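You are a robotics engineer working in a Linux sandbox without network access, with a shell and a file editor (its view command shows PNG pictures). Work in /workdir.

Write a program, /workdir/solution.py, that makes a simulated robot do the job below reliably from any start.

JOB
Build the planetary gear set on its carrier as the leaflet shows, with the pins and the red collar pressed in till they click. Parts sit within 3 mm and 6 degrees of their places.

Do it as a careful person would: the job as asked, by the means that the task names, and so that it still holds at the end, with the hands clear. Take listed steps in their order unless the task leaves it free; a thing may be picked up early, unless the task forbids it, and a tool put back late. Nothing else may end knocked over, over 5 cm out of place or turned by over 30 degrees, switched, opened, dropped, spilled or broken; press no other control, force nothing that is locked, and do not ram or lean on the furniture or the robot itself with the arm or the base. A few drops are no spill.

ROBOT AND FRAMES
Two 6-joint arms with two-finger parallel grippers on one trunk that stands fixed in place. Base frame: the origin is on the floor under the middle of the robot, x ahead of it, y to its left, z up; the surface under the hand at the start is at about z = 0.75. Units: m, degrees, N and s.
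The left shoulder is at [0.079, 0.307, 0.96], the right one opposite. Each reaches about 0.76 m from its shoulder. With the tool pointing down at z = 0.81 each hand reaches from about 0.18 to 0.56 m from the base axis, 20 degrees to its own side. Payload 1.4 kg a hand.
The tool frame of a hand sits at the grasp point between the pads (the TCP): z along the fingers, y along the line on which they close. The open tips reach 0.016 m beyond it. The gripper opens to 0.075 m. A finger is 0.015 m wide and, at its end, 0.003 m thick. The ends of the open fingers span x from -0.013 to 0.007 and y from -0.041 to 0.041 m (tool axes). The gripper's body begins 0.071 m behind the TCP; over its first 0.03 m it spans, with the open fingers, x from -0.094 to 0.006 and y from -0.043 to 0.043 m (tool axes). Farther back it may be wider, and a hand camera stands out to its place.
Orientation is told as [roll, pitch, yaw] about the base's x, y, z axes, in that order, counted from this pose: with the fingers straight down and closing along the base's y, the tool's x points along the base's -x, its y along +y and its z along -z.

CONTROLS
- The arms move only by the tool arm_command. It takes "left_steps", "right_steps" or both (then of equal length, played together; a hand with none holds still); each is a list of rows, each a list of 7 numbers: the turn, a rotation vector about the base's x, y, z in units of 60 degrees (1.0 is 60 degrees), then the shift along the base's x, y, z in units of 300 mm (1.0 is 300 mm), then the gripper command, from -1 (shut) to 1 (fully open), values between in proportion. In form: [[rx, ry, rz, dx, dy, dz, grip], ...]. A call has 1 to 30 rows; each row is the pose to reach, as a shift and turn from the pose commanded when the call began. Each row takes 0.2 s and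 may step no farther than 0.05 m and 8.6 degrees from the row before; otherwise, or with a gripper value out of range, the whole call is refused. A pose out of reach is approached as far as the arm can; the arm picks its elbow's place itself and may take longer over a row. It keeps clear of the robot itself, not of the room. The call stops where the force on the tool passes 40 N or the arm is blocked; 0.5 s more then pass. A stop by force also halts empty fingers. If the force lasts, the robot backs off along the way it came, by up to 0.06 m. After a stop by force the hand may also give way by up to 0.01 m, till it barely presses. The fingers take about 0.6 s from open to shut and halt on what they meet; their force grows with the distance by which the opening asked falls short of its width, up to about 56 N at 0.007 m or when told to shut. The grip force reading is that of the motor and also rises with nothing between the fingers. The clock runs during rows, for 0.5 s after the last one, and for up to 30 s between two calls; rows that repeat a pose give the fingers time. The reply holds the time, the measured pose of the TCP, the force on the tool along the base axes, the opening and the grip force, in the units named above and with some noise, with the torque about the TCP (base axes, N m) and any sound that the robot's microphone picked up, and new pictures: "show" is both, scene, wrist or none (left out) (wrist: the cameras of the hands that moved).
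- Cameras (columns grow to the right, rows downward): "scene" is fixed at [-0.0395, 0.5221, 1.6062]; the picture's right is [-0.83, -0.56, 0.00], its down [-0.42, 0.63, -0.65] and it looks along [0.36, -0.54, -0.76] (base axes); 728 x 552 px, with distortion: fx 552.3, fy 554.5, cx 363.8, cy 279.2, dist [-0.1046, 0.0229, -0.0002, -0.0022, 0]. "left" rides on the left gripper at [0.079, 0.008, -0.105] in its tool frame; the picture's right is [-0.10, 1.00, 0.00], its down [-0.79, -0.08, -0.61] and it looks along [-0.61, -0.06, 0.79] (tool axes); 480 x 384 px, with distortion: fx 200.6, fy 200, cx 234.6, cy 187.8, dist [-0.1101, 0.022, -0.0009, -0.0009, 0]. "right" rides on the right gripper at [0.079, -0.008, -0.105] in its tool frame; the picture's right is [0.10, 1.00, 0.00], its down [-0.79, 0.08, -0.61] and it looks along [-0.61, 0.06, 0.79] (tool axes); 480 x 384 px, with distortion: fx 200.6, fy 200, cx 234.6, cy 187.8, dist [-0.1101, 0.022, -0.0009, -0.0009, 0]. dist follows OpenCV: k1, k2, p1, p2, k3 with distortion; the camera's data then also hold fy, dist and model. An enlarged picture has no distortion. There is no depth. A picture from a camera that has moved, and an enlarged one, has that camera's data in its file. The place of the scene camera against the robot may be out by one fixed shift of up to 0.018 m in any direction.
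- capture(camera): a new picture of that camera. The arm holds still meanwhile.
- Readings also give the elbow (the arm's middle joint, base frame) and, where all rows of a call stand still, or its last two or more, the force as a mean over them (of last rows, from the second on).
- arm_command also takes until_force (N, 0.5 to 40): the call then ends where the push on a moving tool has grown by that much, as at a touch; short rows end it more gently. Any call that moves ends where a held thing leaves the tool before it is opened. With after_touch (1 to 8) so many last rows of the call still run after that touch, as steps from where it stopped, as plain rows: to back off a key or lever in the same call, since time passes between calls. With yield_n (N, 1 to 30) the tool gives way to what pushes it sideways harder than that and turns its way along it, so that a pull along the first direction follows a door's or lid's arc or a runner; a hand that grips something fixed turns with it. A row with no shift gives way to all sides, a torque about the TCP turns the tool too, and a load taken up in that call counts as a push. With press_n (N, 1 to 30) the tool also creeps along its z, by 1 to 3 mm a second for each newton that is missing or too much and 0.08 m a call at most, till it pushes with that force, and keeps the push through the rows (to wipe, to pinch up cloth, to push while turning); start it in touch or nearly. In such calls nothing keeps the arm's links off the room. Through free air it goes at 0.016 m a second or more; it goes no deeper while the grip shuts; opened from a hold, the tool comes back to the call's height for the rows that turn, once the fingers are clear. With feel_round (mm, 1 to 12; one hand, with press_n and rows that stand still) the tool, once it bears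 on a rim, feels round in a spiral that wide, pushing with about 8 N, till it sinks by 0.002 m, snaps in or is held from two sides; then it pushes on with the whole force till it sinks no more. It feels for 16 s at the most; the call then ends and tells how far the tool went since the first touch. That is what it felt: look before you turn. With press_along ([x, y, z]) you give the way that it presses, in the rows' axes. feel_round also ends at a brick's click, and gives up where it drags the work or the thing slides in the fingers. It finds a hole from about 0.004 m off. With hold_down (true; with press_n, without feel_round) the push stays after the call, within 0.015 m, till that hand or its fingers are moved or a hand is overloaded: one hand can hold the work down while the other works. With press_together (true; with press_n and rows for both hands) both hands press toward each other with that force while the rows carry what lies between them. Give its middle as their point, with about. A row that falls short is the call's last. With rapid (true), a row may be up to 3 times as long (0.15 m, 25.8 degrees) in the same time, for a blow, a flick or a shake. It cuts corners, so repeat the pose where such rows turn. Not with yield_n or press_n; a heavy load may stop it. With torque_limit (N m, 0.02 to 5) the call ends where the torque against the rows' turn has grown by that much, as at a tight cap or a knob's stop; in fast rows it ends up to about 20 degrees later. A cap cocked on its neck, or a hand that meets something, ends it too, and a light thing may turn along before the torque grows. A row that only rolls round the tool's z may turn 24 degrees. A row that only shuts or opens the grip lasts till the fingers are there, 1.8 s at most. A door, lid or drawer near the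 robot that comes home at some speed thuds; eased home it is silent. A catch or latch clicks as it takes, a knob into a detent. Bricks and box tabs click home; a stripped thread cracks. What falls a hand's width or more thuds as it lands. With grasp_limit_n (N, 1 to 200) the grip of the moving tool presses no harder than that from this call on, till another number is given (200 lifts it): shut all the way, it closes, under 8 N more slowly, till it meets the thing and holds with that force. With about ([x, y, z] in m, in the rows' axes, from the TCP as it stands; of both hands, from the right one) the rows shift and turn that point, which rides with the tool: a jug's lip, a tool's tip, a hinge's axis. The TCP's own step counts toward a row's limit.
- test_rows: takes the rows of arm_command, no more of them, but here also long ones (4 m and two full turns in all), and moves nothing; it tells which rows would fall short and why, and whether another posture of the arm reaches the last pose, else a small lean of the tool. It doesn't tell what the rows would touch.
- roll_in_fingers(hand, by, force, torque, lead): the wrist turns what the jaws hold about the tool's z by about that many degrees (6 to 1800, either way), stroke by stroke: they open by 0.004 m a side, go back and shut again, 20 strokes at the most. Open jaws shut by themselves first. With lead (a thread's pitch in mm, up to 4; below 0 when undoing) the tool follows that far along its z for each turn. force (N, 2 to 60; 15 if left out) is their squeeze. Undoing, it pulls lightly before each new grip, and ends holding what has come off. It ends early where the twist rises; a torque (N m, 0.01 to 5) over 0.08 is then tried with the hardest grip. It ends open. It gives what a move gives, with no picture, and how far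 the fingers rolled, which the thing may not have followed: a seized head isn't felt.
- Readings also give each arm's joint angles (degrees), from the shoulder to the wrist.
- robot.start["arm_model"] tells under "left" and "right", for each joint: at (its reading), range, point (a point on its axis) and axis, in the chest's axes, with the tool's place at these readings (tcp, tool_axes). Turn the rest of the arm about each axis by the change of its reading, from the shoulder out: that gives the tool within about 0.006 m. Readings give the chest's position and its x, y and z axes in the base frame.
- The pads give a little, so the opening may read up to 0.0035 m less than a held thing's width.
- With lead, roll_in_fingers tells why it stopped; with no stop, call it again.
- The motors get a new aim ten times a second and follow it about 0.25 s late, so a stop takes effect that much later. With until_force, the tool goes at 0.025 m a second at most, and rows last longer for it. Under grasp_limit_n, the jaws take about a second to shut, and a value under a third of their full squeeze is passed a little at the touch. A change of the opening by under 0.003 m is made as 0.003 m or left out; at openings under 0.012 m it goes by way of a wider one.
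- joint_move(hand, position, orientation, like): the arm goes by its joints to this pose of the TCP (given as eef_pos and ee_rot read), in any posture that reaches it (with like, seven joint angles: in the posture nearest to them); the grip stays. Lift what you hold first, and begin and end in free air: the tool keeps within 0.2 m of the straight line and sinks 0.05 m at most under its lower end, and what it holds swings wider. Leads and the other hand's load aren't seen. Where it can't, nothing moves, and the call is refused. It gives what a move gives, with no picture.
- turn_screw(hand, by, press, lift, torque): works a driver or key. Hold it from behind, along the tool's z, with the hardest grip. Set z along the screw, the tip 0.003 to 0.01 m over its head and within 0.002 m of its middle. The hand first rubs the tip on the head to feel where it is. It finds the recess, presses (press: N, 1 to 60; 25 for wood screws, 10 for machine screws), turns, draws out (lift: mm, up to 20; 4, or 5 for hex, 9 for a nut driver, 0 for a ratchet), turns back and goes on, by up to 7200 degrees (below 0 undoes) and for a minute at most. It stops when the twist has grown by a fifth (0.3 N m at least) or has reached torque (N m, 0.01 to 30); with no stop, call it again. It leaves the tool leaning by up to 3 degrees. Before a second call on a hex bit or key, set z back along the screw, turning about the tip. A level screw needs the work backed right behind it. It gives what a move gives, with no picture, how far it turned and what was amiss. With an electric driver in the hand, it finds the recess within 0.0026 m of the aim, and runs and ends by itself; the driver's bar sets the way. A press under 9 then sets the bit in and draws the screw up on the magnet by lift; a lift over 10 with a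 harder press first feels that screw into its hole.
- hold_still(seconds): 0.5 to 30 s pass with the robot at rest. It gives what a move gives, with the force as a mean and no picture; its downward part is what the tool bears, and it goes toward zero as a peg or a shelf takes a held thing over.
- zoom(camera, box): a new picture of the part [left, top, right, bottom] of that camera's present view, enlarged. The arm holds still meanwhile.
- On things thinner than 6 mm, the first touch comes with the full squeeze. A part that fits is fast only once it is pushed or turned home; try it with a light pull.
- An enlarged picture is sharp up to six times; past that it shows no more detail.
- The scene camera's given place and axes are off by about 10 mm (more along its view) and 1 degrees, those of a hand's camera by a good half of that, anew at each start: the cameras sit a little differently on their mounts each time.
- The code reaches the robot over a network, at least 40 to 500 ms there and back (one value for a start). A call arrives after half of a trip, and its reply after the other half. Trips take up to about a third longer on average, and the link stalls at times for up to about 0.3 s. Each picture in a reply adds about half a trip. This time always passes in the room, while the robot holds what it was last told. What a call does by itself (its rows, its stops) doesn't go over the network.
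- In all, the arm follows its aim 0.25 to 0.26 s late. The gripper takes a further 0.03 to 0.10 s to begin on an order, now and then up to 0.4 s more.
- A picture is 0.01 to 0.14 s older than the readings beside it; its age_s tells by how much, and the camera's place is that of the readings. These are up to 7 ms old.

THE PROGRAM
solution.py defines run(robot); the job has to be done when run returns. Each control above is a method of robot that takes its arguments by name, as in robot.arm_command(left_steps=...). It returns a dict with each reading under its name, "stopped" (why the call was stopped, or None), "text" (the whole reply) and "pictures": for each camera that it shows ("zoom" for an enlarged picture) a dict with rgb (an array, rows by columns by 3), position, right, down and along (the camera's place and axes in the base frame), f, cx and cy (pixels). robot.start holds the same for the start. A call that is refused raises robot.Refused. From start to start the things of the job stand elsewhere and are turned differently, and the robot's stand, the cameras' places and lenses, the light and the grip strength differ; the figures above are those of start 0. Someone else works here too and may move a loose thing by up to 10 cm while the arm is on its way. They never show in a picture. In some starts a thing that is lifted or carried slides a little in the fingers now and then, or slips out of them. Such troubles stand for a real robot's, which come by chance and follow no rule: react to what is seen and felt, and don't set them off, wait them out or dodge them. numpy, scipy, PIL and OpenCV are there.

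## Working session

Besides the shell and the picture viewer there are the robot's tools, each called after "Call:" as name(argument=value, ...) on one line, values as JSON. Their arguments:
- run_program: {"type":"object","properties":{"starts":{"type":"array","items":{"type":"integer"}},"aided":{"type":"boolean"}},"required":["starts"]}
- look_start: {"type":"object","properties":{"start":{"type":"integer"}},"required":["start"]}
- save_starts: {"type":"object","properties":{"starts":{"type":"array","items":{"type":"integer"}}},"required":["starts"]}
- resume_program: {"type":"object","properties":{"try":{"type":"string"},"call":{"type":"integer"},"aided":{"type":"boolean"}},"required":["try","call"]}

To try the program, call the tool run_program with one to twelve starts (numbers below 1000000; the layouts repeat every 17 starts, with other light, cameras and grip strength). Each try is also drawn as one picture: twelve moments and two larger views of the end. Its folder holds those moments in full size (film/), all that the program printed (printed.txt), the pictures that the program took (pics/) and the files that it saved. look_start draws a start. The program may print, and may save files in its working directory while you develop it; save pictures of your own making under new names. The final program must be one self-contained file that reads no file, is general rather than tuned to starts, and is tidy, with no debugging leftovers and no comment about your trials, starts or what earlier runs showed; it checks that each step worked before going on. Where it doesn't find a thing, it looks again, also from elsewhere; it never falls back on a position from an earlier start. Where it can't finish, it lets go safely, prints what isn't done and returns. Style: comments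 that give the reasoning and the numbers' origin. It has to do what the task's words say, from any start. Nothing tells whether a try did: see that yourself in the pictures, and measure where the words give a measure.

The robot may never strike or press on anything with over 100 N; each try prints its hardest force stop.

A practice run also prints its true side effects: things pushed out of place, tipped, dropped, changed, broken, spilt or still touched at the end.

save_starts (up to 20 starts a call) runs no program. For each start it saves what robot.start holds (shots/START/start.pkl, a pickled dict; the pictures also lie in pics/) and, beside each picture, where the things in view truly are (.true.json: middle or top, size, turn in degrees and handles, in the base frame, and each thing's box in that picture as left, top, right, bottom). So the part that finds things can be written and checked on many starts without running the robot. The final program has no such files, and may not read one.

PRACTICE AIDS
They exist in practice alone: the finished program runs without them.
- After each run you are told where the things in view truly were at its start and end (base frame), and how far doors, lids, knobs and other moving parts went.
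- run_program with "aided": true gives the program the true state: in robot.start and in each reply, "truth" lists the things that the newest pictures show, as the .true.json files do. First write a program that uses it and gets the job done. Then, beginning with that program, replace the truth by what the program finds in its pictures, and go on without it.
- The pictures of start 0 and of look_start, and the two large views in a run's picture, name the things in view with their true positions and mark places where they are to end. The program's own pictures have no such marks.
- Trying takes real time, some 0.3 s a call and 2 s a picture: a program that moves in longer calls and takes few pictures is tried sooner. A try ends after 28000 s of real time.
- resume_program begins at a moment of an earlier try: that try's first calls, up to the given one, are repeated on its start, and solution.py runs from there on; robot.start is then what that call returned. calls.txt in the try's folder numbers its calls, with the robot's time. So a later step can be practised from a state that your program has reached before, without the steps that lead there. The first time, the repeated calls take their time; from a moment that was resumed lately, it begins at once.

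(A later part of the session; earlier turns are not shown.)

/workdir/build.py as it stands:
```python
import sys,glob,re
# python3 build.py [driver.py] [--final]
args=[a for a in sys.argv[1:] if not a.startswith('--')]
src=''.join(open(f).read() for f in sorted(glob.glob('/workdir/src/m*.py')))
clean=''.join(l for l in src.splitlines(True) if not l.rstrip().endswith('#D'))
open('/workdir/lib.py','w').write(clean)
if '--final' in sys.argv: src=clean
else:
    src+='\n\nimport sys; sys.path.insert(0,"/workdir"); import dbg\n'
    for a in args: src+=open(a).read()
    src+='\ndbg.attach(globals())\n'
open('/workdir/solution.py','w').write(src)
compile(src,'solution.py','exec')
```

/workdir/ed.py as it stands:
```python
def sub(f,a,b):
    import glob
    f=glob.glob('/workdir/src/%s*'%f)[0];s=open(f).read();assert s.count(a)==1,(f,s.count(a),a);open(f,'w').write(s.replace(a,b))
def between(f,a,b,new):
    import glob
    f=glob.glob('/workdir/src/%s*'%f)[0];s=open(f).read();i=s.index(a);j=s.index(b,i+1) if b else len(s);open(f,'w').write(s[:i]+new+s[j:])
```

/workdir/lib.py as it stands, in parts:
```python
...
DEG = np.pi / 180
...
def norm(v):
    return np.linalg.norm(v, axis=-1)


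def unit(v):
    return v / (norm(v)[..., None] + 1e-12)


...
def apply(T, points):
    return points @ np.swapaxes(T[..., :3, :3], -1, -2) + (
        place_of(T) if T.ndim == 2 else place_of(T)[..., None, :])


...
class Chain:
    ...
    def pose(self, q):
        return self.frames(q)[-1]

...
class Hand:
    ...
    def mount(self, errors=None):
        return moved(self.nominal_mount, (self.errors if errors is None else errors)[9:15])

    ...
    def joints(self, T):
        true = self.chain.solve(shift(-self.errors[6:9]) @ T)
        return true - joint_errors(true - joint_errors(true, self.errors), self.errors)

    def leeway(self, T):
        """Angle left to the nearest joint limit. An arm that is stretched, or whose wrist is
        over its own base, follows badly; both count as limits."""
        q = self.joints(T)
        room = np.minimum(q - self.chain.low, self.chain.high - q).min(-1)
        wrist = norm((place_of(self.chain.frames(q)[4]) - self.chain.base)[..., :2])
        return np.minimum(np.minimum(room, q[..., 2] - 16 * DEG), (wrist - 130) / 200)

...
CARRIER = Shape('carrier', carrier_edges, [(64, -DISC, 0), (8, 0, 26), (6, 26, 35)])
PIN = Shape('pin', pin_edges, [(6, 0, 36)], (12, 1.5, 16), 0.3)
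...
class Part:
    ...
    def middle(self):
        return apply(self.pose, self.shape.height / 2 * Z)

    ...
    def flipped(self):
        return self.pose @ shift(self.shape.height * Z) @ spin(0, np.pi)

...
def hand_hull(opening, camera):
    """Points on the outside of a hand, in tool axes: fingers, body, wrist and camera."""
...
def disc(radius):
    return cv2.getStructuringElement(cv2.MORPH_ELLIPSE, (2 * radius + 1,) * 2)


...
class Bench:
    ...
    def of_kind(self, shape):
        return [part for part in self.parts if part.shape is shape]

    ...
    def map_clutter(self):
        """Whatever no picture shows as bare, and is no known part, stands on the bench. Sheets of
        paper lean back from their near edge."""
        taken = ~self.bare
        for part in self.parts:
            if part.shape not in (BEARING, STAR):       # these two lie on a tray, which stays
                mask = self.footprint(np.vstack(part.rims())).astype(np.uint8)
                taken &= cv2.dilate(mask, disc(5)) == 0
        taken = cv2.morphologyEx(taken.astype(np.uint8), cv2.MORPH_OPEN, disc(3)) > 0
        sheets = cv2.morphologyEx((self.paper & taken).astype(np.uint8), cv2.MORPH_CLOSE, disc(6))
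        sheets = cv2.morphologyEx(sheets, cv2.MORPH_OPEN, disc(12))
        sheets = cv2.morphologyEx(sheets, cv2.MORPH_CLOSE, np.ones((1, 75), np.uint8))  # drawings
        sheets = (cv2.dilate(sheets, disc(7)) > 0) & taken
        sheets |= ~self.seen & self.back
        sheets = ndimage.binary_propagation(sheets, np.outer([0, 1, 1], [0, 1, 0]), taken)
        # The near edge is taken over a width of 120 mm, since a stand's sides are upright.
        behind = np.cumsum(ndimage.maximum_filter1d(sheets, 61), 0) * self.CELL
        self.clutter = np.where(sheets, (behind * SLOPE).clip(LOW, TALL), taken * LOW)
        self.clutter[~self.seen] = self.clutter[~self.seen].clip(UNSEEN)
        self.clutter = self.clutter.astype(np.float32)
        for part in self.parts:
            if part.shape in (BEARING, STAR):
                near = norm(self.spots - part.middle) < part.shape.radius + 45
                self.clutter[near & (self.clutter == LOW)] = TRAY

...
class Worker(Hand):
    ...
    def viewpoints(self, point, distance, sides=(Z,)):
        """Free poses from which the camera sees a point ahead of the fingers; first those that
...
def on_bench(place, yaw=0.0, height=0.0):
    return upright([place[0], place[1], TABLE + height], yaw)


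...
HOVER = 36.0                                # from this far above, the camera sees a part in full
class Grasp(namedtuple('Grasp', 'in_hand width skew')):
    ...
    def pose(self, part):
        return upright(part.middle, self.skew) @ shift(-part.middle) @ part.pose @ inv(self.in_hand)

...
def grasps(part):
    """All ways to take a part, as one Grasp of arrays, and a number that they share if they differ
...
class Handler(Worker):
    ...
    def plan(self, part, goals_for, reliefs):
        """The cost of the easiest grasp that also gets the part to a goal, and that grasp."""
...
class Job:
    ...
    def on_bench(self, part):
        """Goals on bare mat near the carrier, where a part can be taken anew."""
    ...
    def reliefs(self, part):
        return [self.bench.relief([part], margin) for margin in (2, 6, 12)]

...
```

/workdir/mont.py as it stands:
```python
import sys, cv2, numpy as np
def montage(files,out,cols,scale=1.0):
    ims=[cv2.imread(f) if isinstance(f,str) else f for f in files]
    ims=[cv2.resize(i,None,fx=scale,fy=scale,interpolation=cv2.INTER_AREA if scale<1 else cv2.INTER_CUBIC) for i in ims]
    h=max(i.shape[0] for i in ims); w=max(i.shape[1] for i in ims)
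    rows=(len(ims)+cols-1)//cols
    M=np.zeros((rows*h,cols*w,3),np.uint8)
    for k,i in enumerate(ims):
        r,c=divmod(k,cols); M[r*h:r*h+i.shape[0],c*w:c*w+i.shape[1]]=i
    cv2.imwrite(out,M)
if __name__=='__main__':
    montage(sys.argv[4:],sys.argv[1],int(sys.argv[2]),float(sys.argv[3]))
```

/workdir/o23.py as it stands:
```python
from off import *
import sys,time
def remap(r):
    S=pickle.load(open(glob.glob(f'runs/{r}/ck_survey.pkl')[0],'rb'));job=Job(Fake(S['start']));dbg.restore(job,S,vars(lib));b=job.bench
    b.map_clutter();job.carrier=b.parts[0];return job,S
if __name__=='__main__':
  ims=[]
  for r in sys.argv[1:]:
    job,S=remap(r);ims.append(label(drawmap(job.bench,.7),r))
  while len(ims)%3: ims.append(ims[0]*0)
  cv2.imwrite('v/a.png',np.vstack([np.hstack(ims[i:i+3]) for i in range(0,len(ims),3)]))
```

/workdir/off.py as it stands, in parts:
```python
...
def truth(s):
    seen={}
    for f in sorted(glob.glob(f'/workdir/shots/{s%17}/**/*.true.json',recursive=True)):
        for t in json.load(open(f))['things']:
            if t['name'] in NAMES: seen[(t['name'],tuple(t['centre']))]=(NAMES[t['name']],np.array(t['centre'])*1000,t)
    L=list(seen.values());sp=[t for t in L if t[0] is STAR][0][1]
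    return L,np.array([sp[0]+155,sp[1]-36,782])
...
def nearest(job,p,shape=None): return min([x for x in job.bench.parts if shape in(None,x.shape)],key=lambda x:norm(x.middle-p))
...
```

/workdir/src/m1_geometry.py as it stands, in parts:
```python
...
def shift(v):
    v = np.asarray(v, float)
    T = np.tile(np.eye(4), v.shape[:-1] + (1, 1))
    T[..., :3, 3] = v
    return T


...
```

View /workdir/v/a.png

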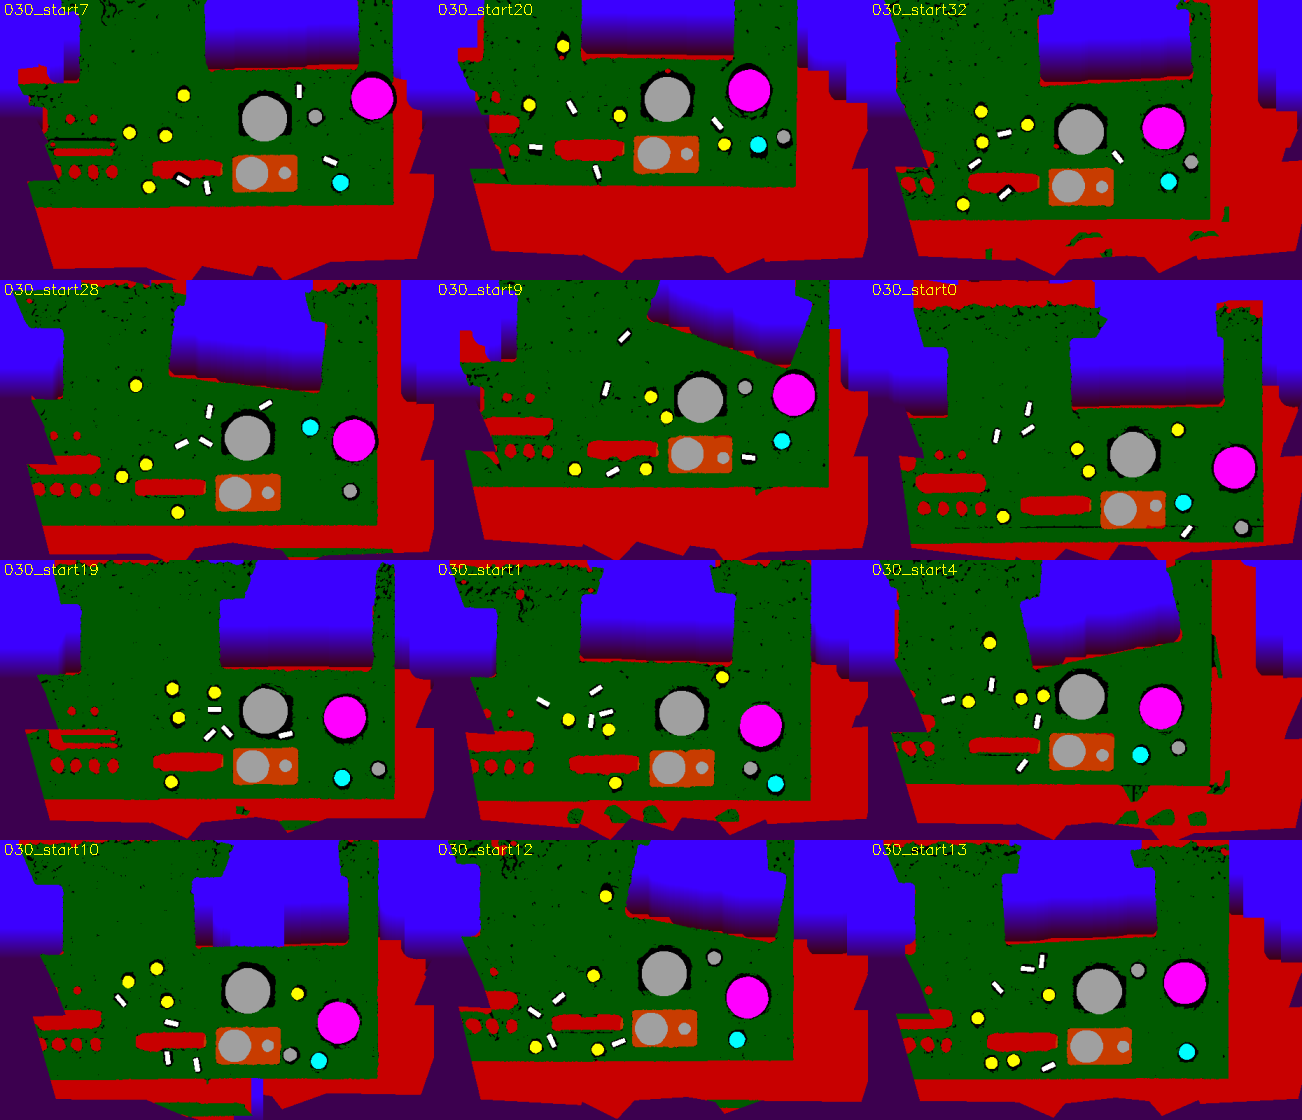

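```bash
cd /workdir && python3 - <<'E'
from ed import *
sub('m5',"""        sheets = cv2.morphologyEx((self.paper & taken).astype(np.uint8), cv2.MORPH_CLOSE, disc(6))
""","""        sheets = self.paper & taken & (self.spots[..., 0] > self.of_kind(CARRIER)[0].middle[0])
        sheets = cv2.morphologyEx(sheets.astype(np.uint8), cv2.MORPH_CLOSE, disc(6))
""")
sub('m5',"""        \"\"\"Whatever no picture shows as bare, and is no known part, stands on the bench. Sheets of
        paper lean back from their near edge.\"\"\"""","""        \"\"\"Whatever no picture shows as bare, and is no known part, stands on the bench. Sheets of
        paper, which stand behind the work, lean back from their near edge.\"\"\"""")
E
python3 build.py
cat > o24.py <<'E'
from o23 import *
ims=[]
for r,p in [('030_start7',(386,152)),('030_start20',(399,218)),('030_start32',(338,287)),('030_start28',(554,-80)),('030_start9',(742,137)),('030_start13',(400,130))]:
    job,S=remap(r);part=nearest(job,np.r_[p,756.],PIN);print(r,part.middle,part.pose[:3,2])
    b=job.bench
    for flip in (0,1):
      if flip: part.pose=part.flipped()
      for h in job.hands:
        part.failures=[]
        for k in range(3):
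            c,g=h.plan(part,job.on_bench(part),job.reliefs(part))
            if g is None: break
            T=g.pose(part);H=apply(T,hand_hull(g.opening,h.mount()));print('  ',flip,h.side,'%.1f'%c,dbg.tp(T),'skew',g.skew/DEG,'open',g.opening,'room',[round(float(a(H).min()),1) for a in job.reliefs(part)]);part.failures.append(T)
        print('   views',h.side,len(h.viewpoints(part.middle,186,unit(Z + np.outer([1, -1], part.pose[:3, 2])))))
E
python3 o24.py
```

```text
030_start7 [384.05 155.56 755.81] [0.53 0.85 0.  ]
   0 left 39.7 [387.09 160.42 765.36  57.97 -35.    -0.  ] skew 0.0 open 28.0 room [-23.2, -23.2, -23.2]
   0 left 42.9 [378.6  158.97 764.92 -32.03  40.    -0.  ] skew 0.0 open 52.0 room [-19.3, -23.2, -23.2]
   0 left 43.8 [387.09 160.42 765.36  57.97 -35.    -0.  ] skew 0.0 open 28.0 room [-23.2, -23.2, -23.2]
   views left 881
   0 right 50.1 [381.81 151.97 765.85  57.97  25.    -0.  ] skew 0.0 open 28.0 room [-23.2, -23.2, -23.2]
   0 right 53.5 [374.19 139.8  765.43  57.97  34.    -0.  ] skew 0.0 open 28.0 room [-23.2, -23.2, -23.2]
   0 right 56.1 [382.06 152.38 765.89  57.97  22.    -0.  ] skew 0.0 open 28.0 room [-23.2, -23.2, -23.2]
   views right 338
   1 left 38.1 [373.15 138.14 763.84  57.97  49.     0.  ] skew 0.0 open 28.0 room [-23.2, -23.2, -23.2]
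   1 left 40.0 [ 381.01  150.69  765.36 -122.03  -35.     -0.  ] skew 0.0 open 28.0 room [-23.2, -23.2, -23.2]
   1 left 41.7 [373.54 138.75 764.61  57.97  43.     0.  ] skew 0.0 open 28.0 room [-23.2, -23.2, -23.2]
   views left 881
   1 right 36.9 [373.15 138.14 763.84  57.97  49.     0.  ] skew 0.0 open 28.0 room [-23.2, -23.2, -23.2]
   1 right 40.7 [373.54 138.75 764.61  57.97  43.     0.  ] skew 0.0 open 28.0 room [-23.2, -23.2, -23.2]
   1 right 44.0 [373.15 138.14 763.84  57.97  49.     0.  ] skew 0.0 open 28.0 room [-23.2, -23.2, -23.2]
   views right 338
030_start20 [407.47 212.68 753.45] [ 0.95  0.3  -0.03]
   0 left 26.0 [404.84 211.85 763.49  17.54  16.    -0.  ] skew 0.0 open 28.0 room [-3.5, -3.5, -7.4]
   0 left 29.0 [402.99 211.27 763.4   17.54  28.    -0.  ] skew 0.0 open 28.0 room [-3.5, -3.5, -3.5]
   0 left 30.8 [406.31 212.31 763.07  17.54   7.    -0.  ] skew 0.0 open 28.0 room [-3.5, -4.0, -10.7]
   views left 838
   0 right 30.1 [388.95 206.83 762.57  17.54  40.    -0.  ] skew 0.0 open 28.0 room [-3.5, -7.2, -11.8]
   0 right 34.0 [389.34 206.95 762.84  17.54  37.    -0.  ] skew 0.0 open 28.0 room [-3.5, -3.5, -11.2]
   0 right 37.7 [388.95 206.83 762.57  17.54  40.    -0.  ] skew 0.0 open 28.0 room [-3.5, -7.2, -11.8]
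   views right 206
   1 left 18.4 [389.34 206.95 762.84  17.54  37.     0.  ] skew 0.0 open 28.0 room [-3.5, -3.5, -11.2]
   1 left 22.4 [389.34 206.95 762.84  17.54  37.     0.  ] skew 0.0 open 28.0 room [-3.5, -3.5, -11.2]
   1 left 24.9 [405.81 212.16 763.25  17.54  10.     0.  ] skew 0.0 open 28.0 room [-3.5, -3.5, -9.6]
   views left 838
   1 right 17.0 [388.95 206.83 762.57  17.54  40.     0.  ] skew 0.0 open 28.0 room [-3.5, -7.2, -11.8]
   1 right 21.0 [388.95 206.83 762.57  17.54  40.     0.  ] skew 0.0 open 28.0 room [-3.5, -7.2, -11.8]
   1 right 25.0 [388.57 206.71 762.25  17.54  43.     0.  ] skew 0.0 open 28.0 room [-3.5, -8.0, -12.4]
   views right 206
030_start32 [344.82 287.45 755.93] [-0.66  0.75 -0.01]
   0 left 37.3 [331.24 302.87 763.95 -48.64  49.    -0.  ] skew 0.0 open 28.0 room [-23.1, -23.1, -23.1]
   0 left 40.5 [343.51 286.3  765.73  41.36  10.    -0.  ] skew 0.0 open 52.0 room [-23.1, -23.1, -23.1]
   0 left 41.4 [331.24 302.87 763.95 -48.64  49.    -0.  ] skew 0.0 open 28.0 room [-23.1, -23.1, -23.1]
   views left 788
   0 right 46.7 [338.9  282.24 763.51  41.36  52.    -0.  ] skew 0.0 open 52.0 room [-23.1, -23.1, -23.1]
   0 right 50.7 [338.9  282.24 763.51  41.36  52.    -0.  ] skew 0.0 open 52.0 room [-23.1, -23.1, -23.1]
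   0 right 54.3 [339.7  282.94 764.72  41.36  43.     0.  ] skew 0.0 open 52.0 room [-23.1, -23.1, -23.1]
   views right 130
   1 left 38.2 [348.61 283.14 765.47 -48.64 -35.    -0.  ] skew 0.0 open 28.0 room [-23.1, -23.1, -23.1]
   1 left 40.1 [343.13 285.96 765.87  41.36  13.     0.  ] skew 0.0 open 52.0 room [-23.1, -23.1, -23.1]
   1 left 42.3 [348.61 283.14 765.47 -48.64 -35.    -0.  ] skew 0.0 open 28.0 room [-23.1, -23.1, -23.1]
   views left 788
   1 right 46.5 [338.9  282.24 763.51  41.36  52.     0.  ] skew 0.0 open 52.0 room [-23.1, -23.1, -23.1]
   1 right 50.5 [338.9  282.24 763.51  41.36  52.     0.  ] skew 0.0 open 52.0 room [-23.1, -23.1, -23.1]
   1 right 54.0 [339.7  282.94 764.72  41.36  43.     0.  ] skew 0.0 open 52.0 room [-23.1, -23.1, -23.1]
   views right 130
030_start28 [541.65 -79.6  755.23] [-0.51  0.86  0.01]
   0 left 14.7 [531.81 -62.85 764.35 -59.57  40.    -0.  ] skew 0.0 open 28.0 room [-9.3, -9.3, -15.4]
   0 left 18.7 [531.81 -62.85 764.35 -59.57  40.    -0.  ] skew 0.0 open 28.0 room [-9.3, -9.3, -15.4]
   0 left 22.7 [531.81 -62.85 764.35 -59.57  40.    -0.  ] skew 0.0 open 28.0 room [-9.3, -9.3, -15.4]
   views left 224
   0 right 19.4 [538.84 -81.25 765.31  30.43  19.    -0.  ] skew 0.0 open 52.0 room [-1.8, -3.5, -16.7]
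   0 right 23.2 [537.21 -82.21 765.04  30.43  31.    -0.  ] skew 0.0 open 52.0 room [-6.3, -6.3, -18.3]
   0 right 23.8 [538.76 -77.21 765.32 -39.57  22.    -0.  ] skew 20.0 open 35.0 room [-1.8, -1.8, -1.8]
   views right 438
   1 left 26.0 [532.46 -63.95 765.04 -59.57  31.    -0.  ] skew 0.0 open 28.0 room [-1.8, -6.3, -13.2]
   1 left 29.9 [532.23 -63.57 764.85 -59.57  34.    -0.  ] skew 0.0 open 28.0 room [-1.8, -7.2, -13.9]
   1 left 33.5 [532.46 -63.95 765.04 -59.57  31.    -0.  ] skew 0.0 open 28.0 room [-1.8, -6.3, -13.2]
   views left 224
   1 right 19.8 [538.84 -81.25 765.31  30.43  19.    -0.  ] skew 0.0 open 52.0 room [-1.8, -3.5, -16.7]
   1 right 23.6 [537.21 -82.21 765.04  30.43  31.    -0.  ] skew 0.0 open 52.0 room [-6.3, -6.3, -18.3]
   1 right 24.9 [542.41 -83.75 765.27 100.43  25.     0.  ] skew -20.0 open 35.0 room [-1.8, -1.8, -1.8]
   views right 438
030_start9 [736.99 134.93 756.03] [-0.7   0.72  0.01]
   views left 110
   views right 19
   views left 110
   views right 19
030_start13 [250.41 163.24 755.42] [-0.42  0.91  0.01]
   0 left 18.6 [249.46 165.28 765.36 -65.09  13.    -0.  ] skew 0.0 open 28.0 room [-1.6, -1.6, -6.0]
   0 left 20.4 [251.67 163.83 765.1   24.91  -8.     0.  ] skew 0.0 open 52.0 room [-1.6, -1.6, -3.3]
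   0 left 21.6 [248.43 167.5  765.36 -65.09  28.    -0.  ] skew 0.0 open 28.0 room [-1.6, -1.6, -7.7]
   views left 474
   0 right 21.6 [249.78 162.95 764.8   24.91   4.    -0.  ] skew 0.0 open 52.0 room [-1.6, -1.6, -1.6]
   0 right 22.9 [251.57 160.74 765.45 114.91  16.     0.  ] skew 0.0 open 28.0 room [-1.6, -1.6, -7.1]
   0 right 25.7 [252.39 158.98 765.36 114.91  28.     0.  ] skew 0.0 open 28.0 room [-1.6, -1.6, -1.7]
   views right 263
   1 left 20.6 [251.67 163.83 765.1   24.91  -8.    -0.  ] skew 0.0 open 52.0 room [-1.6, -1.6, -3.3]
   1 left 22.8 [249.46 165.28 765.36 -65.09  13.    -0.  ] skew 0.0 open 28.0 room [-1.6, -1.6, -6.0]
   1 left 24.7 [251.67 163.83 765.1   24.91  -8.    -0.  ] skew 0.0 open 52.0 room [-1.6, -1.6, -3.3]
   views left 474
   1 right 12.1 [258.59 145.62 764.53 114.91  40.     0.  ] skew 0.0 open 28.0 room [-1.6, -1.6, -1.6]
   1 right 16.1 [258.59 145.62 764.53 114.91  40.     0.  ] skew 0.0 open 28.0 room [-1.6, -1.6, -1.6]
   1 right 20.1 [258.59 145.62 764.53 114.91  40.     0.  ] skew 0.0 open 28.0 room [-1.6, -1.6, -1.6]
   views right 263
```

```bash
cd /workdir && python3 - <<'E'
from off import *
for s in range(17):
    L,c=truth(s)
    far=sorted([(min(norm(p[:2]-[79,307]),norm(p[:2]-[79,-307])),sh.name,p[:2].round()) for sh,p,t in L],key=lambda x:-x[0])[:3]
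    print(s,len(L),c[:2],[(int(a),b,tuple(int(v) for v in p)) for a,b,p in far])
E
head -c 1500 runs/030_start9/printed.txt; grep -n "TROUBLE\|FOUND" runs/030_start9/log.txt | head -12 | cut -c1-150
```

```text
0 13 [410. -80.] [(473, 'pin', (543, 215)), (416, 'pinion', (427, 78)), (414, 'pin', (483, 216))]
1 13 [460. -30.] [(510, 'pinion', (563, -144)), (460, 'pin', (530, 213)), (420, 'pin', (496, 362))]
2 13 [460. -80.] [(498, 'pinion', (514, 64)), (463, 'pinion', (526, 183)), (458, 'pin', (466, 62))]
3 13 [610.  20.] [(682, 'pinion', (761, 317)), (568, 'ring gear', (639, -211)), (523, 'pinion', (592, 412))]
4 13 [510.  70.] [(588, 'pinion', (667, 331)), (467, 'pin', (546, 327)), (454, 'pinion', (515, 179))]
5 13 [560.  70.] [(688, 'pin', (767, 296)), (501, 'pin', (556, 461)), (493, 'pinion', (572, 335))]
6 13 [510.  20.] [(558, 'pin', (637, 305)), (520, 'pin', (554, -94)), (507, 'pin', (586, 337))]
7 13 [560. -80.] [(575, 'pin', (640, -178)), (572, 'pinion', (629, 149)), (545, 'ring gear', (619, -387))]
8 13 [510. -30.] [(576, 'pin', (609, -80)), (553, 'pin', (598, 114)), (485, 'pinion', (564, 301))]
9 13 [560. -80.] [(684, 'pin', (742, 137)), (550, 'pinion', (571, 59)), (525, 'collar', (595, -208))]
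10 13 [460. -30.] [(454, 'pinion', (526, 227)), (413, 'pinion', (492, 308)), (395, 'pinion', (451, -172))]
11 13 [460. -30.] [(530, 'pinion', (609, 287)), (526, 'pin', (554, -80)), (510, 'pin', (535, 78))]
12 13 [510.  20.] [(665, 'pinion', (733, 185)), (509, 'collar', (554, -122)), (435, 'pinion', (506, 221))]
13 13 [460.  20.] [(491, 'collar', (520, -89)), (485, 'pin', (548, 183)), (453, 'pin', (525, 224))]
14 13 [410. -30.] [(434, 'pin', (498, 192)), (423, 'pin', (463, 129)), (380, 'pinion', (456, 259))]
15 13 [510.  70.] [(494, 'pinion', (571, 355)), (464, 'ring gear', (521, -163)), (461, 'pinion', (532, 221))]
16 12 [460. -80.] [(499, 'pin', (552, 147)), (489, 'pinion', (566, 262)), (463, 'pinion', (495, 102))]
Stopped: the pin is not where it was
Not in place: pin (1), bearing (1), centre gear (1), pinion (4), ring gear (1), star plate (1), collar (1)
418: 426 TROUBLE no hand reaches the pin
448: 490 FOUND pin [735.9 133.7 755.7] pinion pin [742.0 137.0 756.0] yaw -46.0 tilt 90
451: 490 TROUBLE no hand reaches the pin
494: 570 FOUND pin [415.6 230.3 756.0] planet pinion [362.0 276.0 760.0] yaw 34.0 tilt 0
504: 574 TROUBLE the pin is not where it was
544: 651 FOUND pin [735.7 135.2 755.9] pinion pin [742.0 137.0 756.0] yaw -46.0 tilt 90
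547: 651 TROUBLE no hand reaches the pin
590: 729 FOUND pin [736.6 135.2 755.7] pinion pin [742.0 137.0 756.0] yaw -46.0 tilt 90
593: 729 TROUBLE no hand reaches the pin
597: 736 FOUND pin [936.3 -4.4 755.8] pinion pin [742.0 137.0 756.0] yaw -46.0 tilt 90
600: 736 TROUBLE no hand reaches the pin
642: 815 FOUND pin [416.6 67.0 754.1] planet pinion [364.0 73.0 760.0] yaw -1.0 tilt 0
```

```bash
cd /workdir && cat src/m4_parts.py | sed -n 1,196p
```

```text
# --------------------------------------------------------------------- parts
#
# Sizes are those of the set, measured in enlarged pictures. The gears have module 2.5, with 12,
# 16 and 40 teeth. A part's frame has z along its axis and its origin in the lower face; that of
# the carrier lies in the top of the disc.

DISC = 32.0                                 # top of the carrier's disc above the bench
ORBIT = 35.0                                # from the post to each pin: half of 2.5 * (12 + 16)
HOLES = ORBIT * heading(np.arange(4) * np.pi / 2)


class Shape:
    """A kind of part.

    edges(eye, up) gives its edge table, solids the cylinders (radius, from z, to z) that enclose
    it, and teeth their number with the radius and height of a circle that runs over their ends.
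    hold tells what width the fingers close on, how far their pads stay short of the part's axis,
    and how far their tips stay above its lower face. weight is in N, reckoned for steel.
    """

    def __init__(self, name, edges, solids, hold=(0, 0, 0), weight=0, teeth=None, hollow=0):
        self.name, self.edges, self.solids = name, edges, solids
        self.hold, self.weight, self.teeth, self.hollow = hold, weight, teeth, hollow
        self.radius, self.height = solids[0][0], solids[-1][2]
        self.size = max(self.radius, self.height / 2)

    def seen_from(self, eye, pose):
        return self.edges(apply(inv(pose), eye), pose[2, :3])


def carrier_edges(eye, up):
    notch, parts = 4.47 * DEG, []
    for angle in np.arange(16) * np.pi / 8:
        land = (angle + notch + 0.01, angle + np.pi / 8 - notch - 0.01)
        parts += [arc(63.6, 0, 5, LIGHT, span=land),
                  arc(60, 0, 3, LIGHT, span=(angle - notch + 0.015, angle + notch - 0.015))]
        for side in (-1, 1):
            out = heading(angle + side * notch)
            parts.append(segment(60.6 * out, 63 * out, 2, side * np.cross(out, Z), LIGHT))
    flat = np.vstack(parts + [arc(7, 0, 20, -LIGHT, hole) for hole in HOLES])
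    return np.vstack([flat[~behind_cylinder(flat[:, :3], eye, 9, 0.5, 36)],
                      arc(4.8, 35.1, 24, LIGHT), flanks(8, 3, 22, 10, eye, EITHER),
                      flanks(6, 28, 33, 3, eye, EITHER)])


def pin_edges(eye, up):
    """The light comes from above: it shows a standing pin's end, and a lying pin's upper side."""
    profile = [(5, 0), (6, 1), (6, 34.5), (4.5, 36)]
    socket = arc(2, 36, 12 * (unit(eye - 36 * Z)[2] > 0.5), -LIGHT)
    if abs(up[2]) > 0.7:
        face = arc(*profile[-1 if up[2] > 0 else 0], 24, LIGHT)
        edges = silhouette(profile, 24, eye, EITHER)
        return np.vstack([edges[abs(edges[:, 2] - face[0, 2]) > 0.1], face, socket])
    sides = flanks(6, 2, 34, 12, eye, LIGHT)
    edges = [sides[sides[:, 6:9] @ up > -0.85], socket]     # the underside is lost in its shadow
    for (radius, z), out in zip(profile, (-Z, -Z, Z, Z)):
        facing = unit(eye - z * Z) @ out
        # The rim of an end shows until the chamfer hides it; that of the chamfer shows as a step
        # only from along the pin.
        if facing > -0.5 if radius < 6 else abs(facing) > 0.75 or facing <= -0.5:
            rim = arc(radius, z, 32, LIGHT)
            rim = rim[(rim[:, 6:9] @ up > 0.2) & (rim[:, 6:9] @ unit(eye * [1, 1, 0]) > 0.2)]
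            beyond = unit(out - 0.7 * np.sign(facing) * rim[:, 6:9])
            edges.append(edge_rows(rim[:, :3], rim[:, 3:6], beyond, LIGHT))
    return np.vstack(edges)


def socket_end(view, pose):
    """Which end of a pin has the socket that the leaflet shows on top: 1 for the upper end of this
    pose, -1 for the other, 0 if this view doesn't tell. The plain end varies in grey by under 3 %,
    the other by over 9 %, except from straight ahead, where the socket's wall doesn't show."""
    facing = unit(view.eye - apply(pose, 18 * Z)) @ pose[:3, 2]
    face = np.vstack([arc(radius, 36 * (facing > 0), 16, LIGHT) for radius in (0.8, 1.5, 2.6)])
    grey = np.log(view.sample(view.pixels(apply(pose, face[:, :3]))).mean(-1) + 20)
    dbg.log('socket', facing, grey.std())  #D
    plain = grey.std() < 0.04 and abs(facing) < 0.95
    return np.sign(facing) * (abs(facing) > 0.5) * (-1 if plain else grey.std() > 0.08)


def bearing_edges(eye, up):
    return np.vstack([arc(16.5, 4, 48, LIGHT), bore(8.3, 4, 0.4, 28, eye)])


def sun_edges(eye, up):
    root = arc(17.1, 16.5, 48, LIGHT)
    return np.vstack([root[~behind_cylinder(root[:, :3], eye, 13, 17, 22)],
                      arc(9.9, 22, 32, WARM), arc(8.15, 22, 32, -LIGHT)])


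def pinion_edges(eye, up):
    return np.vstack([arc(11.9, 20, 48, LIGHT), arc(8.2, 20, 32, WARM), bore(6.15, 20, 1, 32, eye)])


def ring_edges(eye, up):
    return np.vstack([arc(58.7, 20, 100, EITHER), arc(53, 20, 100, -LIGHT)])


def star_edges(eye, up):
    parts = [arc(13.6, 5, 32, -LIGHT)]
    for k, hole in enumerate(HOLES):
        angle = k * np.pi / 2
        parts += [arc(6.6, 5, 16, -LIGHT, hole),
                  arc(11, 5, 14, LIGHT, hole, (angle - np.pi / 2, angle + np.pi / 2))]
    return np.vstack(parts)


def collar_edges(eye, up):
    edges = silhouette([(16.6, 0), (18.1, 1.5), (18.1, 10.5), (16.6, 12)], 56, eye, RED)
    if unit(eye)[2] < 0.8:                  # seen this flat, the top glares white
        edges[edges[:, 2] > 10.4, 9:] = EITHER
    return edges


CARRIER = Shape('carrier', carrier_edges, [(64, -DISC, 0), (8, 0, 26), (6, 26, 35)])
PIN = Shape('pin', pin_edges, [(6, 0, 36)], (12, 1.5, 16), 0.3)
BEARING = Shape('bearing', bearing_edges, [(16.5, 0, 4)], (33, 0, -1.5), 0.2)
SUN = Shape('centre gear', sun_edges, [(22, 0, 16.5), (12.4, 16.5, 22)], (43, 4, 4), 1.4,
            teeth=(16, 18.7, 16.2))
PINION = Shape('pinion', pinion_edges, [(16.5, 0, 20)], (32, 4, 7), 0.8, teeth=(12, 13.5, 19.5))
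RING = Shape('ring gear', ring_edges, [(59, 0, 20)], (13, 10, 6), 4.6,
             teeth=(40, 51.5, 19.5), hollow=47.5)
STAR = Shape('star plate', star_edges, [(46, 0, 5)], (42.5, 0, -1), 1.0)
COLLAR = Shape('collar', collar_edges, [(18, 0, 12)], (36, 2, 2), 0.3)


class Part:
    def __init__(self, shape, pose):
        self.shape, self.pose = shape, pose
        self.seat = None                    # its place on the carrier, once it is in it
        self.studied_by = None              # the side whose camera has had a close look at it
        self.doubts = 0                     # close looks in a row that left something open
        self.moves = 0                      # how often it has been put down on the bench
        self.failures = []                  # tool poses in which a grasp has failed
        self.barred = []                    # tool poses in which the robot is in its own way

    @property
    def middle(self):
        return apply(self.pose, self.shape.height / 2 * Z)

    @property
    def stands(self):
        return self.pose[2, 2] > 0.8

    @property
    def lies(self):
        return abs(self.pose[2, 2]) < 0.6

    def flipped(self):
        return self.pose @ shift(self.shape.height * Z) @ spin(0, np.pi)

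    def rims(self):
        """For each solid, points round its two ends."""
        return [apply(self.pose, np.vstack([arc(radius, z, 24, EITHER)[:, :3] for z in ends]))
                for radius, *ends in self.shape.solids]

    def hides(self, points, eye):
        back = inv(self.pose)
        points, eye = apply(back, points), apply(back, eye)
        hidden = np.any([behind_cylinder(points, eye, radius + 0.6, low + 0.5, high - 0.5)
                         for radius, low, high in self.shape.solids], 0)
        ray = eye - points
        shares = ((np.array([0, self.shape.height]) - points[:, 2:]) / ray[:, 2:]).clip(0)
        crossings = points[:, None] + shares[..., None] * ray[:, None]
        return hidden & (norm(crossings[..., :2]).max(1) >= self.shape.hollow)


def finger_edges(gap):
    """The outline of the fingertips as the hand's own camera sees it, in tool axes."""
    parts = []
    for side in (-1, 1):
        corners = np.array([(4.7, 6.4, -4), (4.7, 3.2, 14), (4.7, 2.1, 16), (4.7, 0.5, 16),
                            (3.2, 0, 16), (-5, 0, 16), (-8.3, 0, 14), (-19, 0, 2)])
        corners[:, 1] = side * (corners[:, 1] + gap / 2 + 0.4)
        parts += [segment(a, b, count, out, EITHER) for a, b, count, out in
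                  zip(corners[::2], corners[1::2], (10, 3, 8, 10), (side * Y, Z, Z, unit(Z - X)))]
    return np.vstack(parts)


def hand_hull(opening, camera):
    """Points on the outside of a hand, in tool axes: fingers, body, wrist and camera."""
    depth = np.r_[16:-9:-6, -16:-72:-11]
    stations = [-71, -39, -24, -4, 16]
    back = np.interp(depth, stations, [-94, -75, -50, -26, -6])
    thick = np.interp(depth, stations, [20, 20, 14, 7, 3])
    points = [(x, side * (opening / 2 + y), z)
              for z, x_back, y_out in zip(depth, back, thick)
              for x in np.linspace(x_back, 6, int((6 - x_back) / (7 if z > -9 else 14)) + 2)
              for y in (0, y_out * (1 if x > -30 else 0.4)) for side in (-1, 1)]
    points += [(x, y, z) for x in np.linspace(-94, 6, 6) for y in np.linspace(-48, 48, 6)
               for z in (-71, -101)]
    points += [(-44 + 45 * np.cos(a), 45 * np.sin(a), z)
               for a in np.arange(8) * np.pi / 4 for z in (-135, -175, -215, -255)]
    cube = np.stack(np.meshgrid(*[[-14, 0, 14]] * 3), -1).reshape(-1, 3)
    return np.vstack([points, apply(camera, cube - 8 * Z)])
```

```bash
cd /workdir && cat > o25.py <<'E'
from o23 import *
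job,S=remap('030_start9');part=nearest(job,np.r_[742,137,756.],PIN);h=job.hands[0]
print(h.errors[:6]/DEG,h.errors[6:12]);c=h.chain;print(c.base,c.crank,c.upper,c.fore,c.link,c.offset,c.low/DEG,c.high/DEG)
ways,g=grasps(part);T=ways.pose(part)
lw=np.minimum(h.leeway(T),h.leeway(shift(HOVER*Z)@T))
for k in np.argsort(-lw)[:12]:
    q=h.joints(T[k]);H=apply(T[k],hand_hull(28,h.mount()))
    print('%.1f'%(lw[k]/DEG),dbg.tp(T[k]),ways.skew[k]/DEG,q/DEG,'cam',H[-27:,2].min()-750)
E
python3 o25.py; grep -n "PICK\|TROUBLE" runs/026_start5/log.txt | head -30 | cut -c1-120; grep -n "def tool_pose" -A8 src/m1_geometry.py
```

```text
[-0.24 -0.24  0.08 -0.12 -0.22  2.  ] [-4.22 -1.26 -0.88 -2.3  -4.06  2.75]
[ 60.  299.9 959.9] 20.003249735980432 263.95152964133393 252.29207280451763 74.00712859250613 [ 44.01  -0.06 166.34] [-173.    -88.01  -11.77  -74.22  -88.   -117.99] [148.   117.99 161.23 101.78  88.   118.01]
-16.0 [741.1  138.93 765.58  44.27 -35.     0.  ] 0.0 [ -4.74  91.15   0.   113.64  25.98 -45.55] cam 134.77031892488765
-16.0 [740.05 131.79 766.04 -45.73 -26.     0.  ] 0.0 [-17.73  89.69  -0.   113.88 -11.56  23.32] cam 131.39669918817413
-16.0 [ 741.    138.83  765.65 -135.73   34.      0.  ] 0.0 [ -9.18  87.14  -0.01 114.86  27.   129.55] cam 42.415778785196494
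-16.0 [ 740.68  138.52  765.84 -135.73   31.     -0.  ] 0.0 [ -9.75  86.79  -0.01 112.77  24.93 128.01] cam 48.792299009577164
-16.0 [738.79 130.93 766.04 -65.73 -26.     0.  ] -20.0 [-20.09  89.52  -0.01 109.6  -17.97  40.34] cam 131.39669918817413
-16.0 [737.42 129.21 765.58 -85.73 -35.     0.  ] -40.0 [-23.25  90.96  -0.02 107.31 -30.28  55.28] cam 134.77031892488765
-16.0 [740.13 137.99 766.04  44.27 -26.    -0.  ] 0.0 [ -5.89  89.46  -0.02 108.02  19.96 -49.37] cam 131.39669918817413
-16.0 [ 740.35  138.21  765.98 -135.73   28.     -0.  ] 0.0 [-10.34  86.48  -0.02 110.74  22.79 126.57] cam 55.032429736297786
-16.0 [739.9  134.64 766.09  -5.73 -17.     0.  ] 40.0 [-12.35  88.31  -0.02 108.78   2.22  -8.57] cam 124.76382147197944
-16.0 [739.62 133.66 766.09 -25.73 -17.     0.  ] 20.0 [-14.7   88.3   -0.02 108.62  -2.92   8.32] cam 124.76382147197944
-16.0 [ 740.02  137.88  766.07 -135.73   25.      0.  ] 0.0 [-10.94  86.22  -0.02 108.79  20.59 125.22] cam 61.119067200782524
-16.0 [739.03 132.84 766.09 -45.73 -17.     0.  ] 0.0 [-16.93  88.22  -0.02 107.01  -7.81  25.49] cam 124.76382147197944
58:  92 PICK left pin [548.3 460.9 766.4 39.4 25.0 0.0]
96: 126 PICK left pin [497.4 181.5 765.9 -0.5 43.0 0.0]
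133: 161 PICK left pin [616.5 177.9 783.4 -12.9 29.9 0.1]
186: 202 PICK left pin [335.9 351.9 766.8 3.3 25.0 -0.0]
223: 234 PICK left pin [583.1 178.8 765.9 -12.5 40.0 0.0]
240: 249 TROUBLE the pin slipped out of the fingers
250: 255 PICK left pin [591.6 215.7 765.6 -19.6 40.0 -0.0]
285: 288 PICK left pin [616.5 177.5 783.4 -7.6 29.9 0.2]
339: 330 PICK left pin [468.4 367.1 765.6 -47.0 7.0 0.0]
376: 363 PICK left pin [500.4 189.5 766.3 -28.1 40.0 -0.0]
412: 397 PICK left pin [616.6 177.8 783.4 -5.1 29.9 0.2]
468: 441 PICK left pin [739.5 306.8 760.0 -22.1 55.0 -0.0]
503: 474 PICK left pin [495.2 198.4 783.9 -7.5 29.6 0.0]
555: 517 PICK left bearing [405.1 4.0 775.8 7.9 33.2 3.7]
614: 567 PICK left centre gear [399.6 -200.7 771.1 -53.8 35.7 -0.9]
668: 614 PICK left pinion [489.9 290.6 775.4 -8.3 25.0 -0.1]
727: 664 PICK left pinion [548.4 235.3 775.1 -19.8 29.7 0.1]
784: 708 PICK left pinion [559.2 334.6 774.7 15.9 29.9 0.3]
843: 753 PICK left pinion [363.9 267.2 774.8 -12.6 39.6 0.1]
895: 795 TROUBLE the pinion is stuck above its seat
901: 800 PICK right pinion [548.8 24.2 810.3 57.1 38.0 0.1]
1005: 872 PICK right ring gear [520.7 -156.3 770.6 14.3 41.1 -0.7]
1057: 916 PICK left star plate [397.3 107.0 778.0 0.0 24.9 -0.0]
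1107: 956 PICK left collar [475.3 -63.9 769.6 -43.4 24.6 -0.0]
100:def tool_pose(place, yaw, lean):
101-    """Fingers down, facing along yaw; a positive lean tips them forward, away from the camera."""
102-    return shift(place) @ spin(2, yaw) @ spin(1, np.pi - lean)
103-
104-
105-def change(A, B):
106-    """Shift and turn (base axes) that take pose A to pose B."""
107-    return np.r_[place_of(B) - place_of(A), untwist(B @ inv(A))[3:]]
108-
```

```bash
cd /workdir && ./lg 026_start5 430 476 'options' | head -50; grep -h PICK runs/02[6-9]*/log.txt runs/030*/log.txt | awk '{gsub(/[\[\]]/,""); for(i=1;i<=NF;i++) if ($i ~ /^[0-9]{3}\.[0-9]$/) {print $(i+4); break}}' | sort -n | awk '{c[int($1/5)*5]++} END{for(k in c) print k, c[k]}' | sort -n | tr '\n' ';'
```

```text
 430    sink 3 [1.6 0.1 3.6 -0.1 -0.3 0.1] [0.1 0.0 2.3] 10.90
 431    sink 1 [1.3 -0.5 4.5 -0.3 -0.3 -0.0] [0.6 0.4 4.4] 10.90
 431 reached 5.45 entry 8
 432 push 8 [0.2 0.7 1.2 -0.1 -0.4 0.1] [2.7 0.1 12.2] False
 433 TEXT heard: snap
 433 push 12 [-0.6 0.9 -3.5 0.1 0.1 -0.0] [-1.3 0.3 13.2] True
 435 held 1 0.97 [0.1 0.0 -0.0 0.1 -0.5 0.0] 10.90 pinion pin [560.0 105.0 792.0] yaw -78.0 tilt 1
 435 carrier 0.71 153 [-1.3 -2.1 -1.2 -0.2 0.3 -0.0]
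 435 miss [-0.2 0.5 0.4] [-0.4 -0.9 -0.1] pinion pin [560.0 105.0 792.0] yaw -78.0 tilt 1
 439 carrier 0.87 196 [-0.9 -2.3 0.1 -0.2 0.1 -0.1]
 439 SEATED 0.81 [0.0 0.0 0.2 -0.2 -1.4 0.0] pinion pin [560.0 105.0 792.0] yaw -78.0 tilt 1
 440    travel left [1.0 -2.7 6.5 0.1 -0.5 -0.5] [0.6 -0.1 1.9]
 441 spot pin [8.9 8.4] [-0.0 -1.0 -3.3 0.1 0.2 -0.1] [760.5 299.3 756.1] pinion pin [767.0 296.0 756.0] yaw 158.0 tilt 90
 441 socket 0.91 0.23
 441 PICK left pin [739.5 306.8 760.0 -22.1 55.0 -0.0]
 442    travel left [1.4 -0.8 2.8 -0.0 -0.2 0.1] [-2.9 0.1 0.4]
 443 spot pin [9.5] [0.7 -0.5 -0.5 -0.0 -0.0 -0.1] [760.5 298.3 752.9] pinion pin [767.0 296.0 756.0] yaw 158.0 tilt 90
 444    sink 36.00 [1.5 -0.5 3.4 -0.0 -0.2 0.1] [-1.9 -0.5 -0.1] 27.60
 445    sink 27 [0.6 -0.3 2.9 -0.0 -0.2 0.3] [-1.7 0.3 0.3] 27.60
 446    sink 20 [0.1 -0.5 1.8 -0.0 -0.1 0.2] [-1.3 0.4 0.2] 27.60
 447    sink 15 [0.2 -0.4 0.5 -0.0 -0.2 0.2] [-1.4 -0.2 0.6] 27.60
 448    sink 12 [-1.3 -0.6 -3.6 -0.1 0.2 0.2] [-2.5 -0.3 -0.1] 27.60
 449 spot pin [7.9] [-0.4 -0.0 0.4 0.0 0.0 -0.0] [761.2 297.8 752.5] pinion pin [767.0 296.0 756.0] yaw 158.0 tilt 90
 450    sink 9 [-0.8 -0.5 -0.9 -0.1 0.2 0.2] [-1.1 -1.2 0.5] 27.60
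 451    sink 6 [-0.9 -0.1 -0.2 -0.1 0.2 0.2] [-1.5 -1.2 0.2] 27.60
 452    sink 4 [-0.8 0.2 -0.0 -0.1 0.2 0.2] [-1.7 0.1 0.8] 27.60
 453    sink 2 [1.0 0.3 1.1 -0.1 -0.1 0.2] [-1.7 -0.3 0.7] 27.60
 454    sink 0 [0.1 0.5 0.0 -0.0 0.2 0.3] [-2.2 -0.2 0.8] 27.60
 455 gripped 10.50 [1.4 -0.1 1.1 -0.0 -0.2 -0.0]
 456 lifted 10.50 [2.6 -0.6 -0.5] [-15.7 -0.4 37.0]
 456 CARRY 7.90 [499.6 208.1 789.4 90.0 -34.5 -0.0]
 458    travel left [0.6 -0.6 3.1 0.4 -0.3 -0.5] [-0.7 0.3 0.3]
 459 held 1 0.94 [-0.7 -0.0 -0.1 -0.4 -2.0 -0.1] 10.50 pinion pin [504.0 199.0 799.0] yaw 88.0 tilt 2
 460    sink 26 [0.8 1.6 2.4 0.2 -0.5 0.0] [-0.1 0.3 -0.4] 10.50
 461    sink 19 [1.0 1.1 3.1 0.2 -0.5 0.0] [-0.6 0.7 0.6] 10.50
 462    sink 13 [-0.6 0.6 0.8 0.2 -0.4 0.1] [0.7 0.4 -0.4] 10.50
 463    sink 8 [-1.2 0.5 -1.2 0.2 -0.1 0.1] [-1.3 0.2 0.6] 10.50
 464    sink 4 [-0.6 0.4 -0.6 0.2 -0.1 0.2] [0.0 0.2 -0.1] 10.50
 465    sink 2 [-0.3 -0.1 0.2 0.1 -0.1 0.2] [-0.6 1.1 0.7] 10.50
 466    sink 0 [0.3 -0.3 2.2 0.0 -0.2 0.2] [-1.5 -0.9 1.9] 10.50
 467    sink -2 [0.6 -0.3 4.0 0.0 -0.3 0.3] [-1.7 -0.3 1.7] 10.50
 468    sink -4 [1.3 -1.1 5.5 -0.4 -0.4 0.3] [-0.2 0.7 2.6] 10.50
 469    sink -6 [1.3 -2.2 7.0 -1.0 -0.3 -0.0] [-2.3 -0.3 4.2] 10.50
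 469 touched 0.98
 473    travel left [-0.6 2.3 -2.6 -0.1 0.6 0.5] [-1.2 0.3 -0.8]
 474 spot pin [8.4 7.5] [2.2 -2.5 1.0 0.1 0.4 0.0] [500.0 200.0 768.0] pinion pin [506.0 197.0 768.0] yaw 89.0 tilt 0
 474 socket 0.89 0.21
 474 PICK left pin [495.2 198.4 783.9 -7.5 29.6 0.0]
 475    travel left [0.2 2.8 -1.2 0.2 0.3 0.6] [1.9 0.5 0.2]
 476 spot pin [9.1] [-0.9 0.9 -0.5 0.1 -0.4 -0.1] [502.4 197.5 769.0] pinion pin [506.0 197.0 768.0] yaw 89.0 tilt 0
-35 45;-30 3;-25 11;-20 1;-15 10;-5 4;0 4;5 7;10 7;15 53;20 91;25 96;30 44;35 16;40 73;45 34;50 15;55 8;
```

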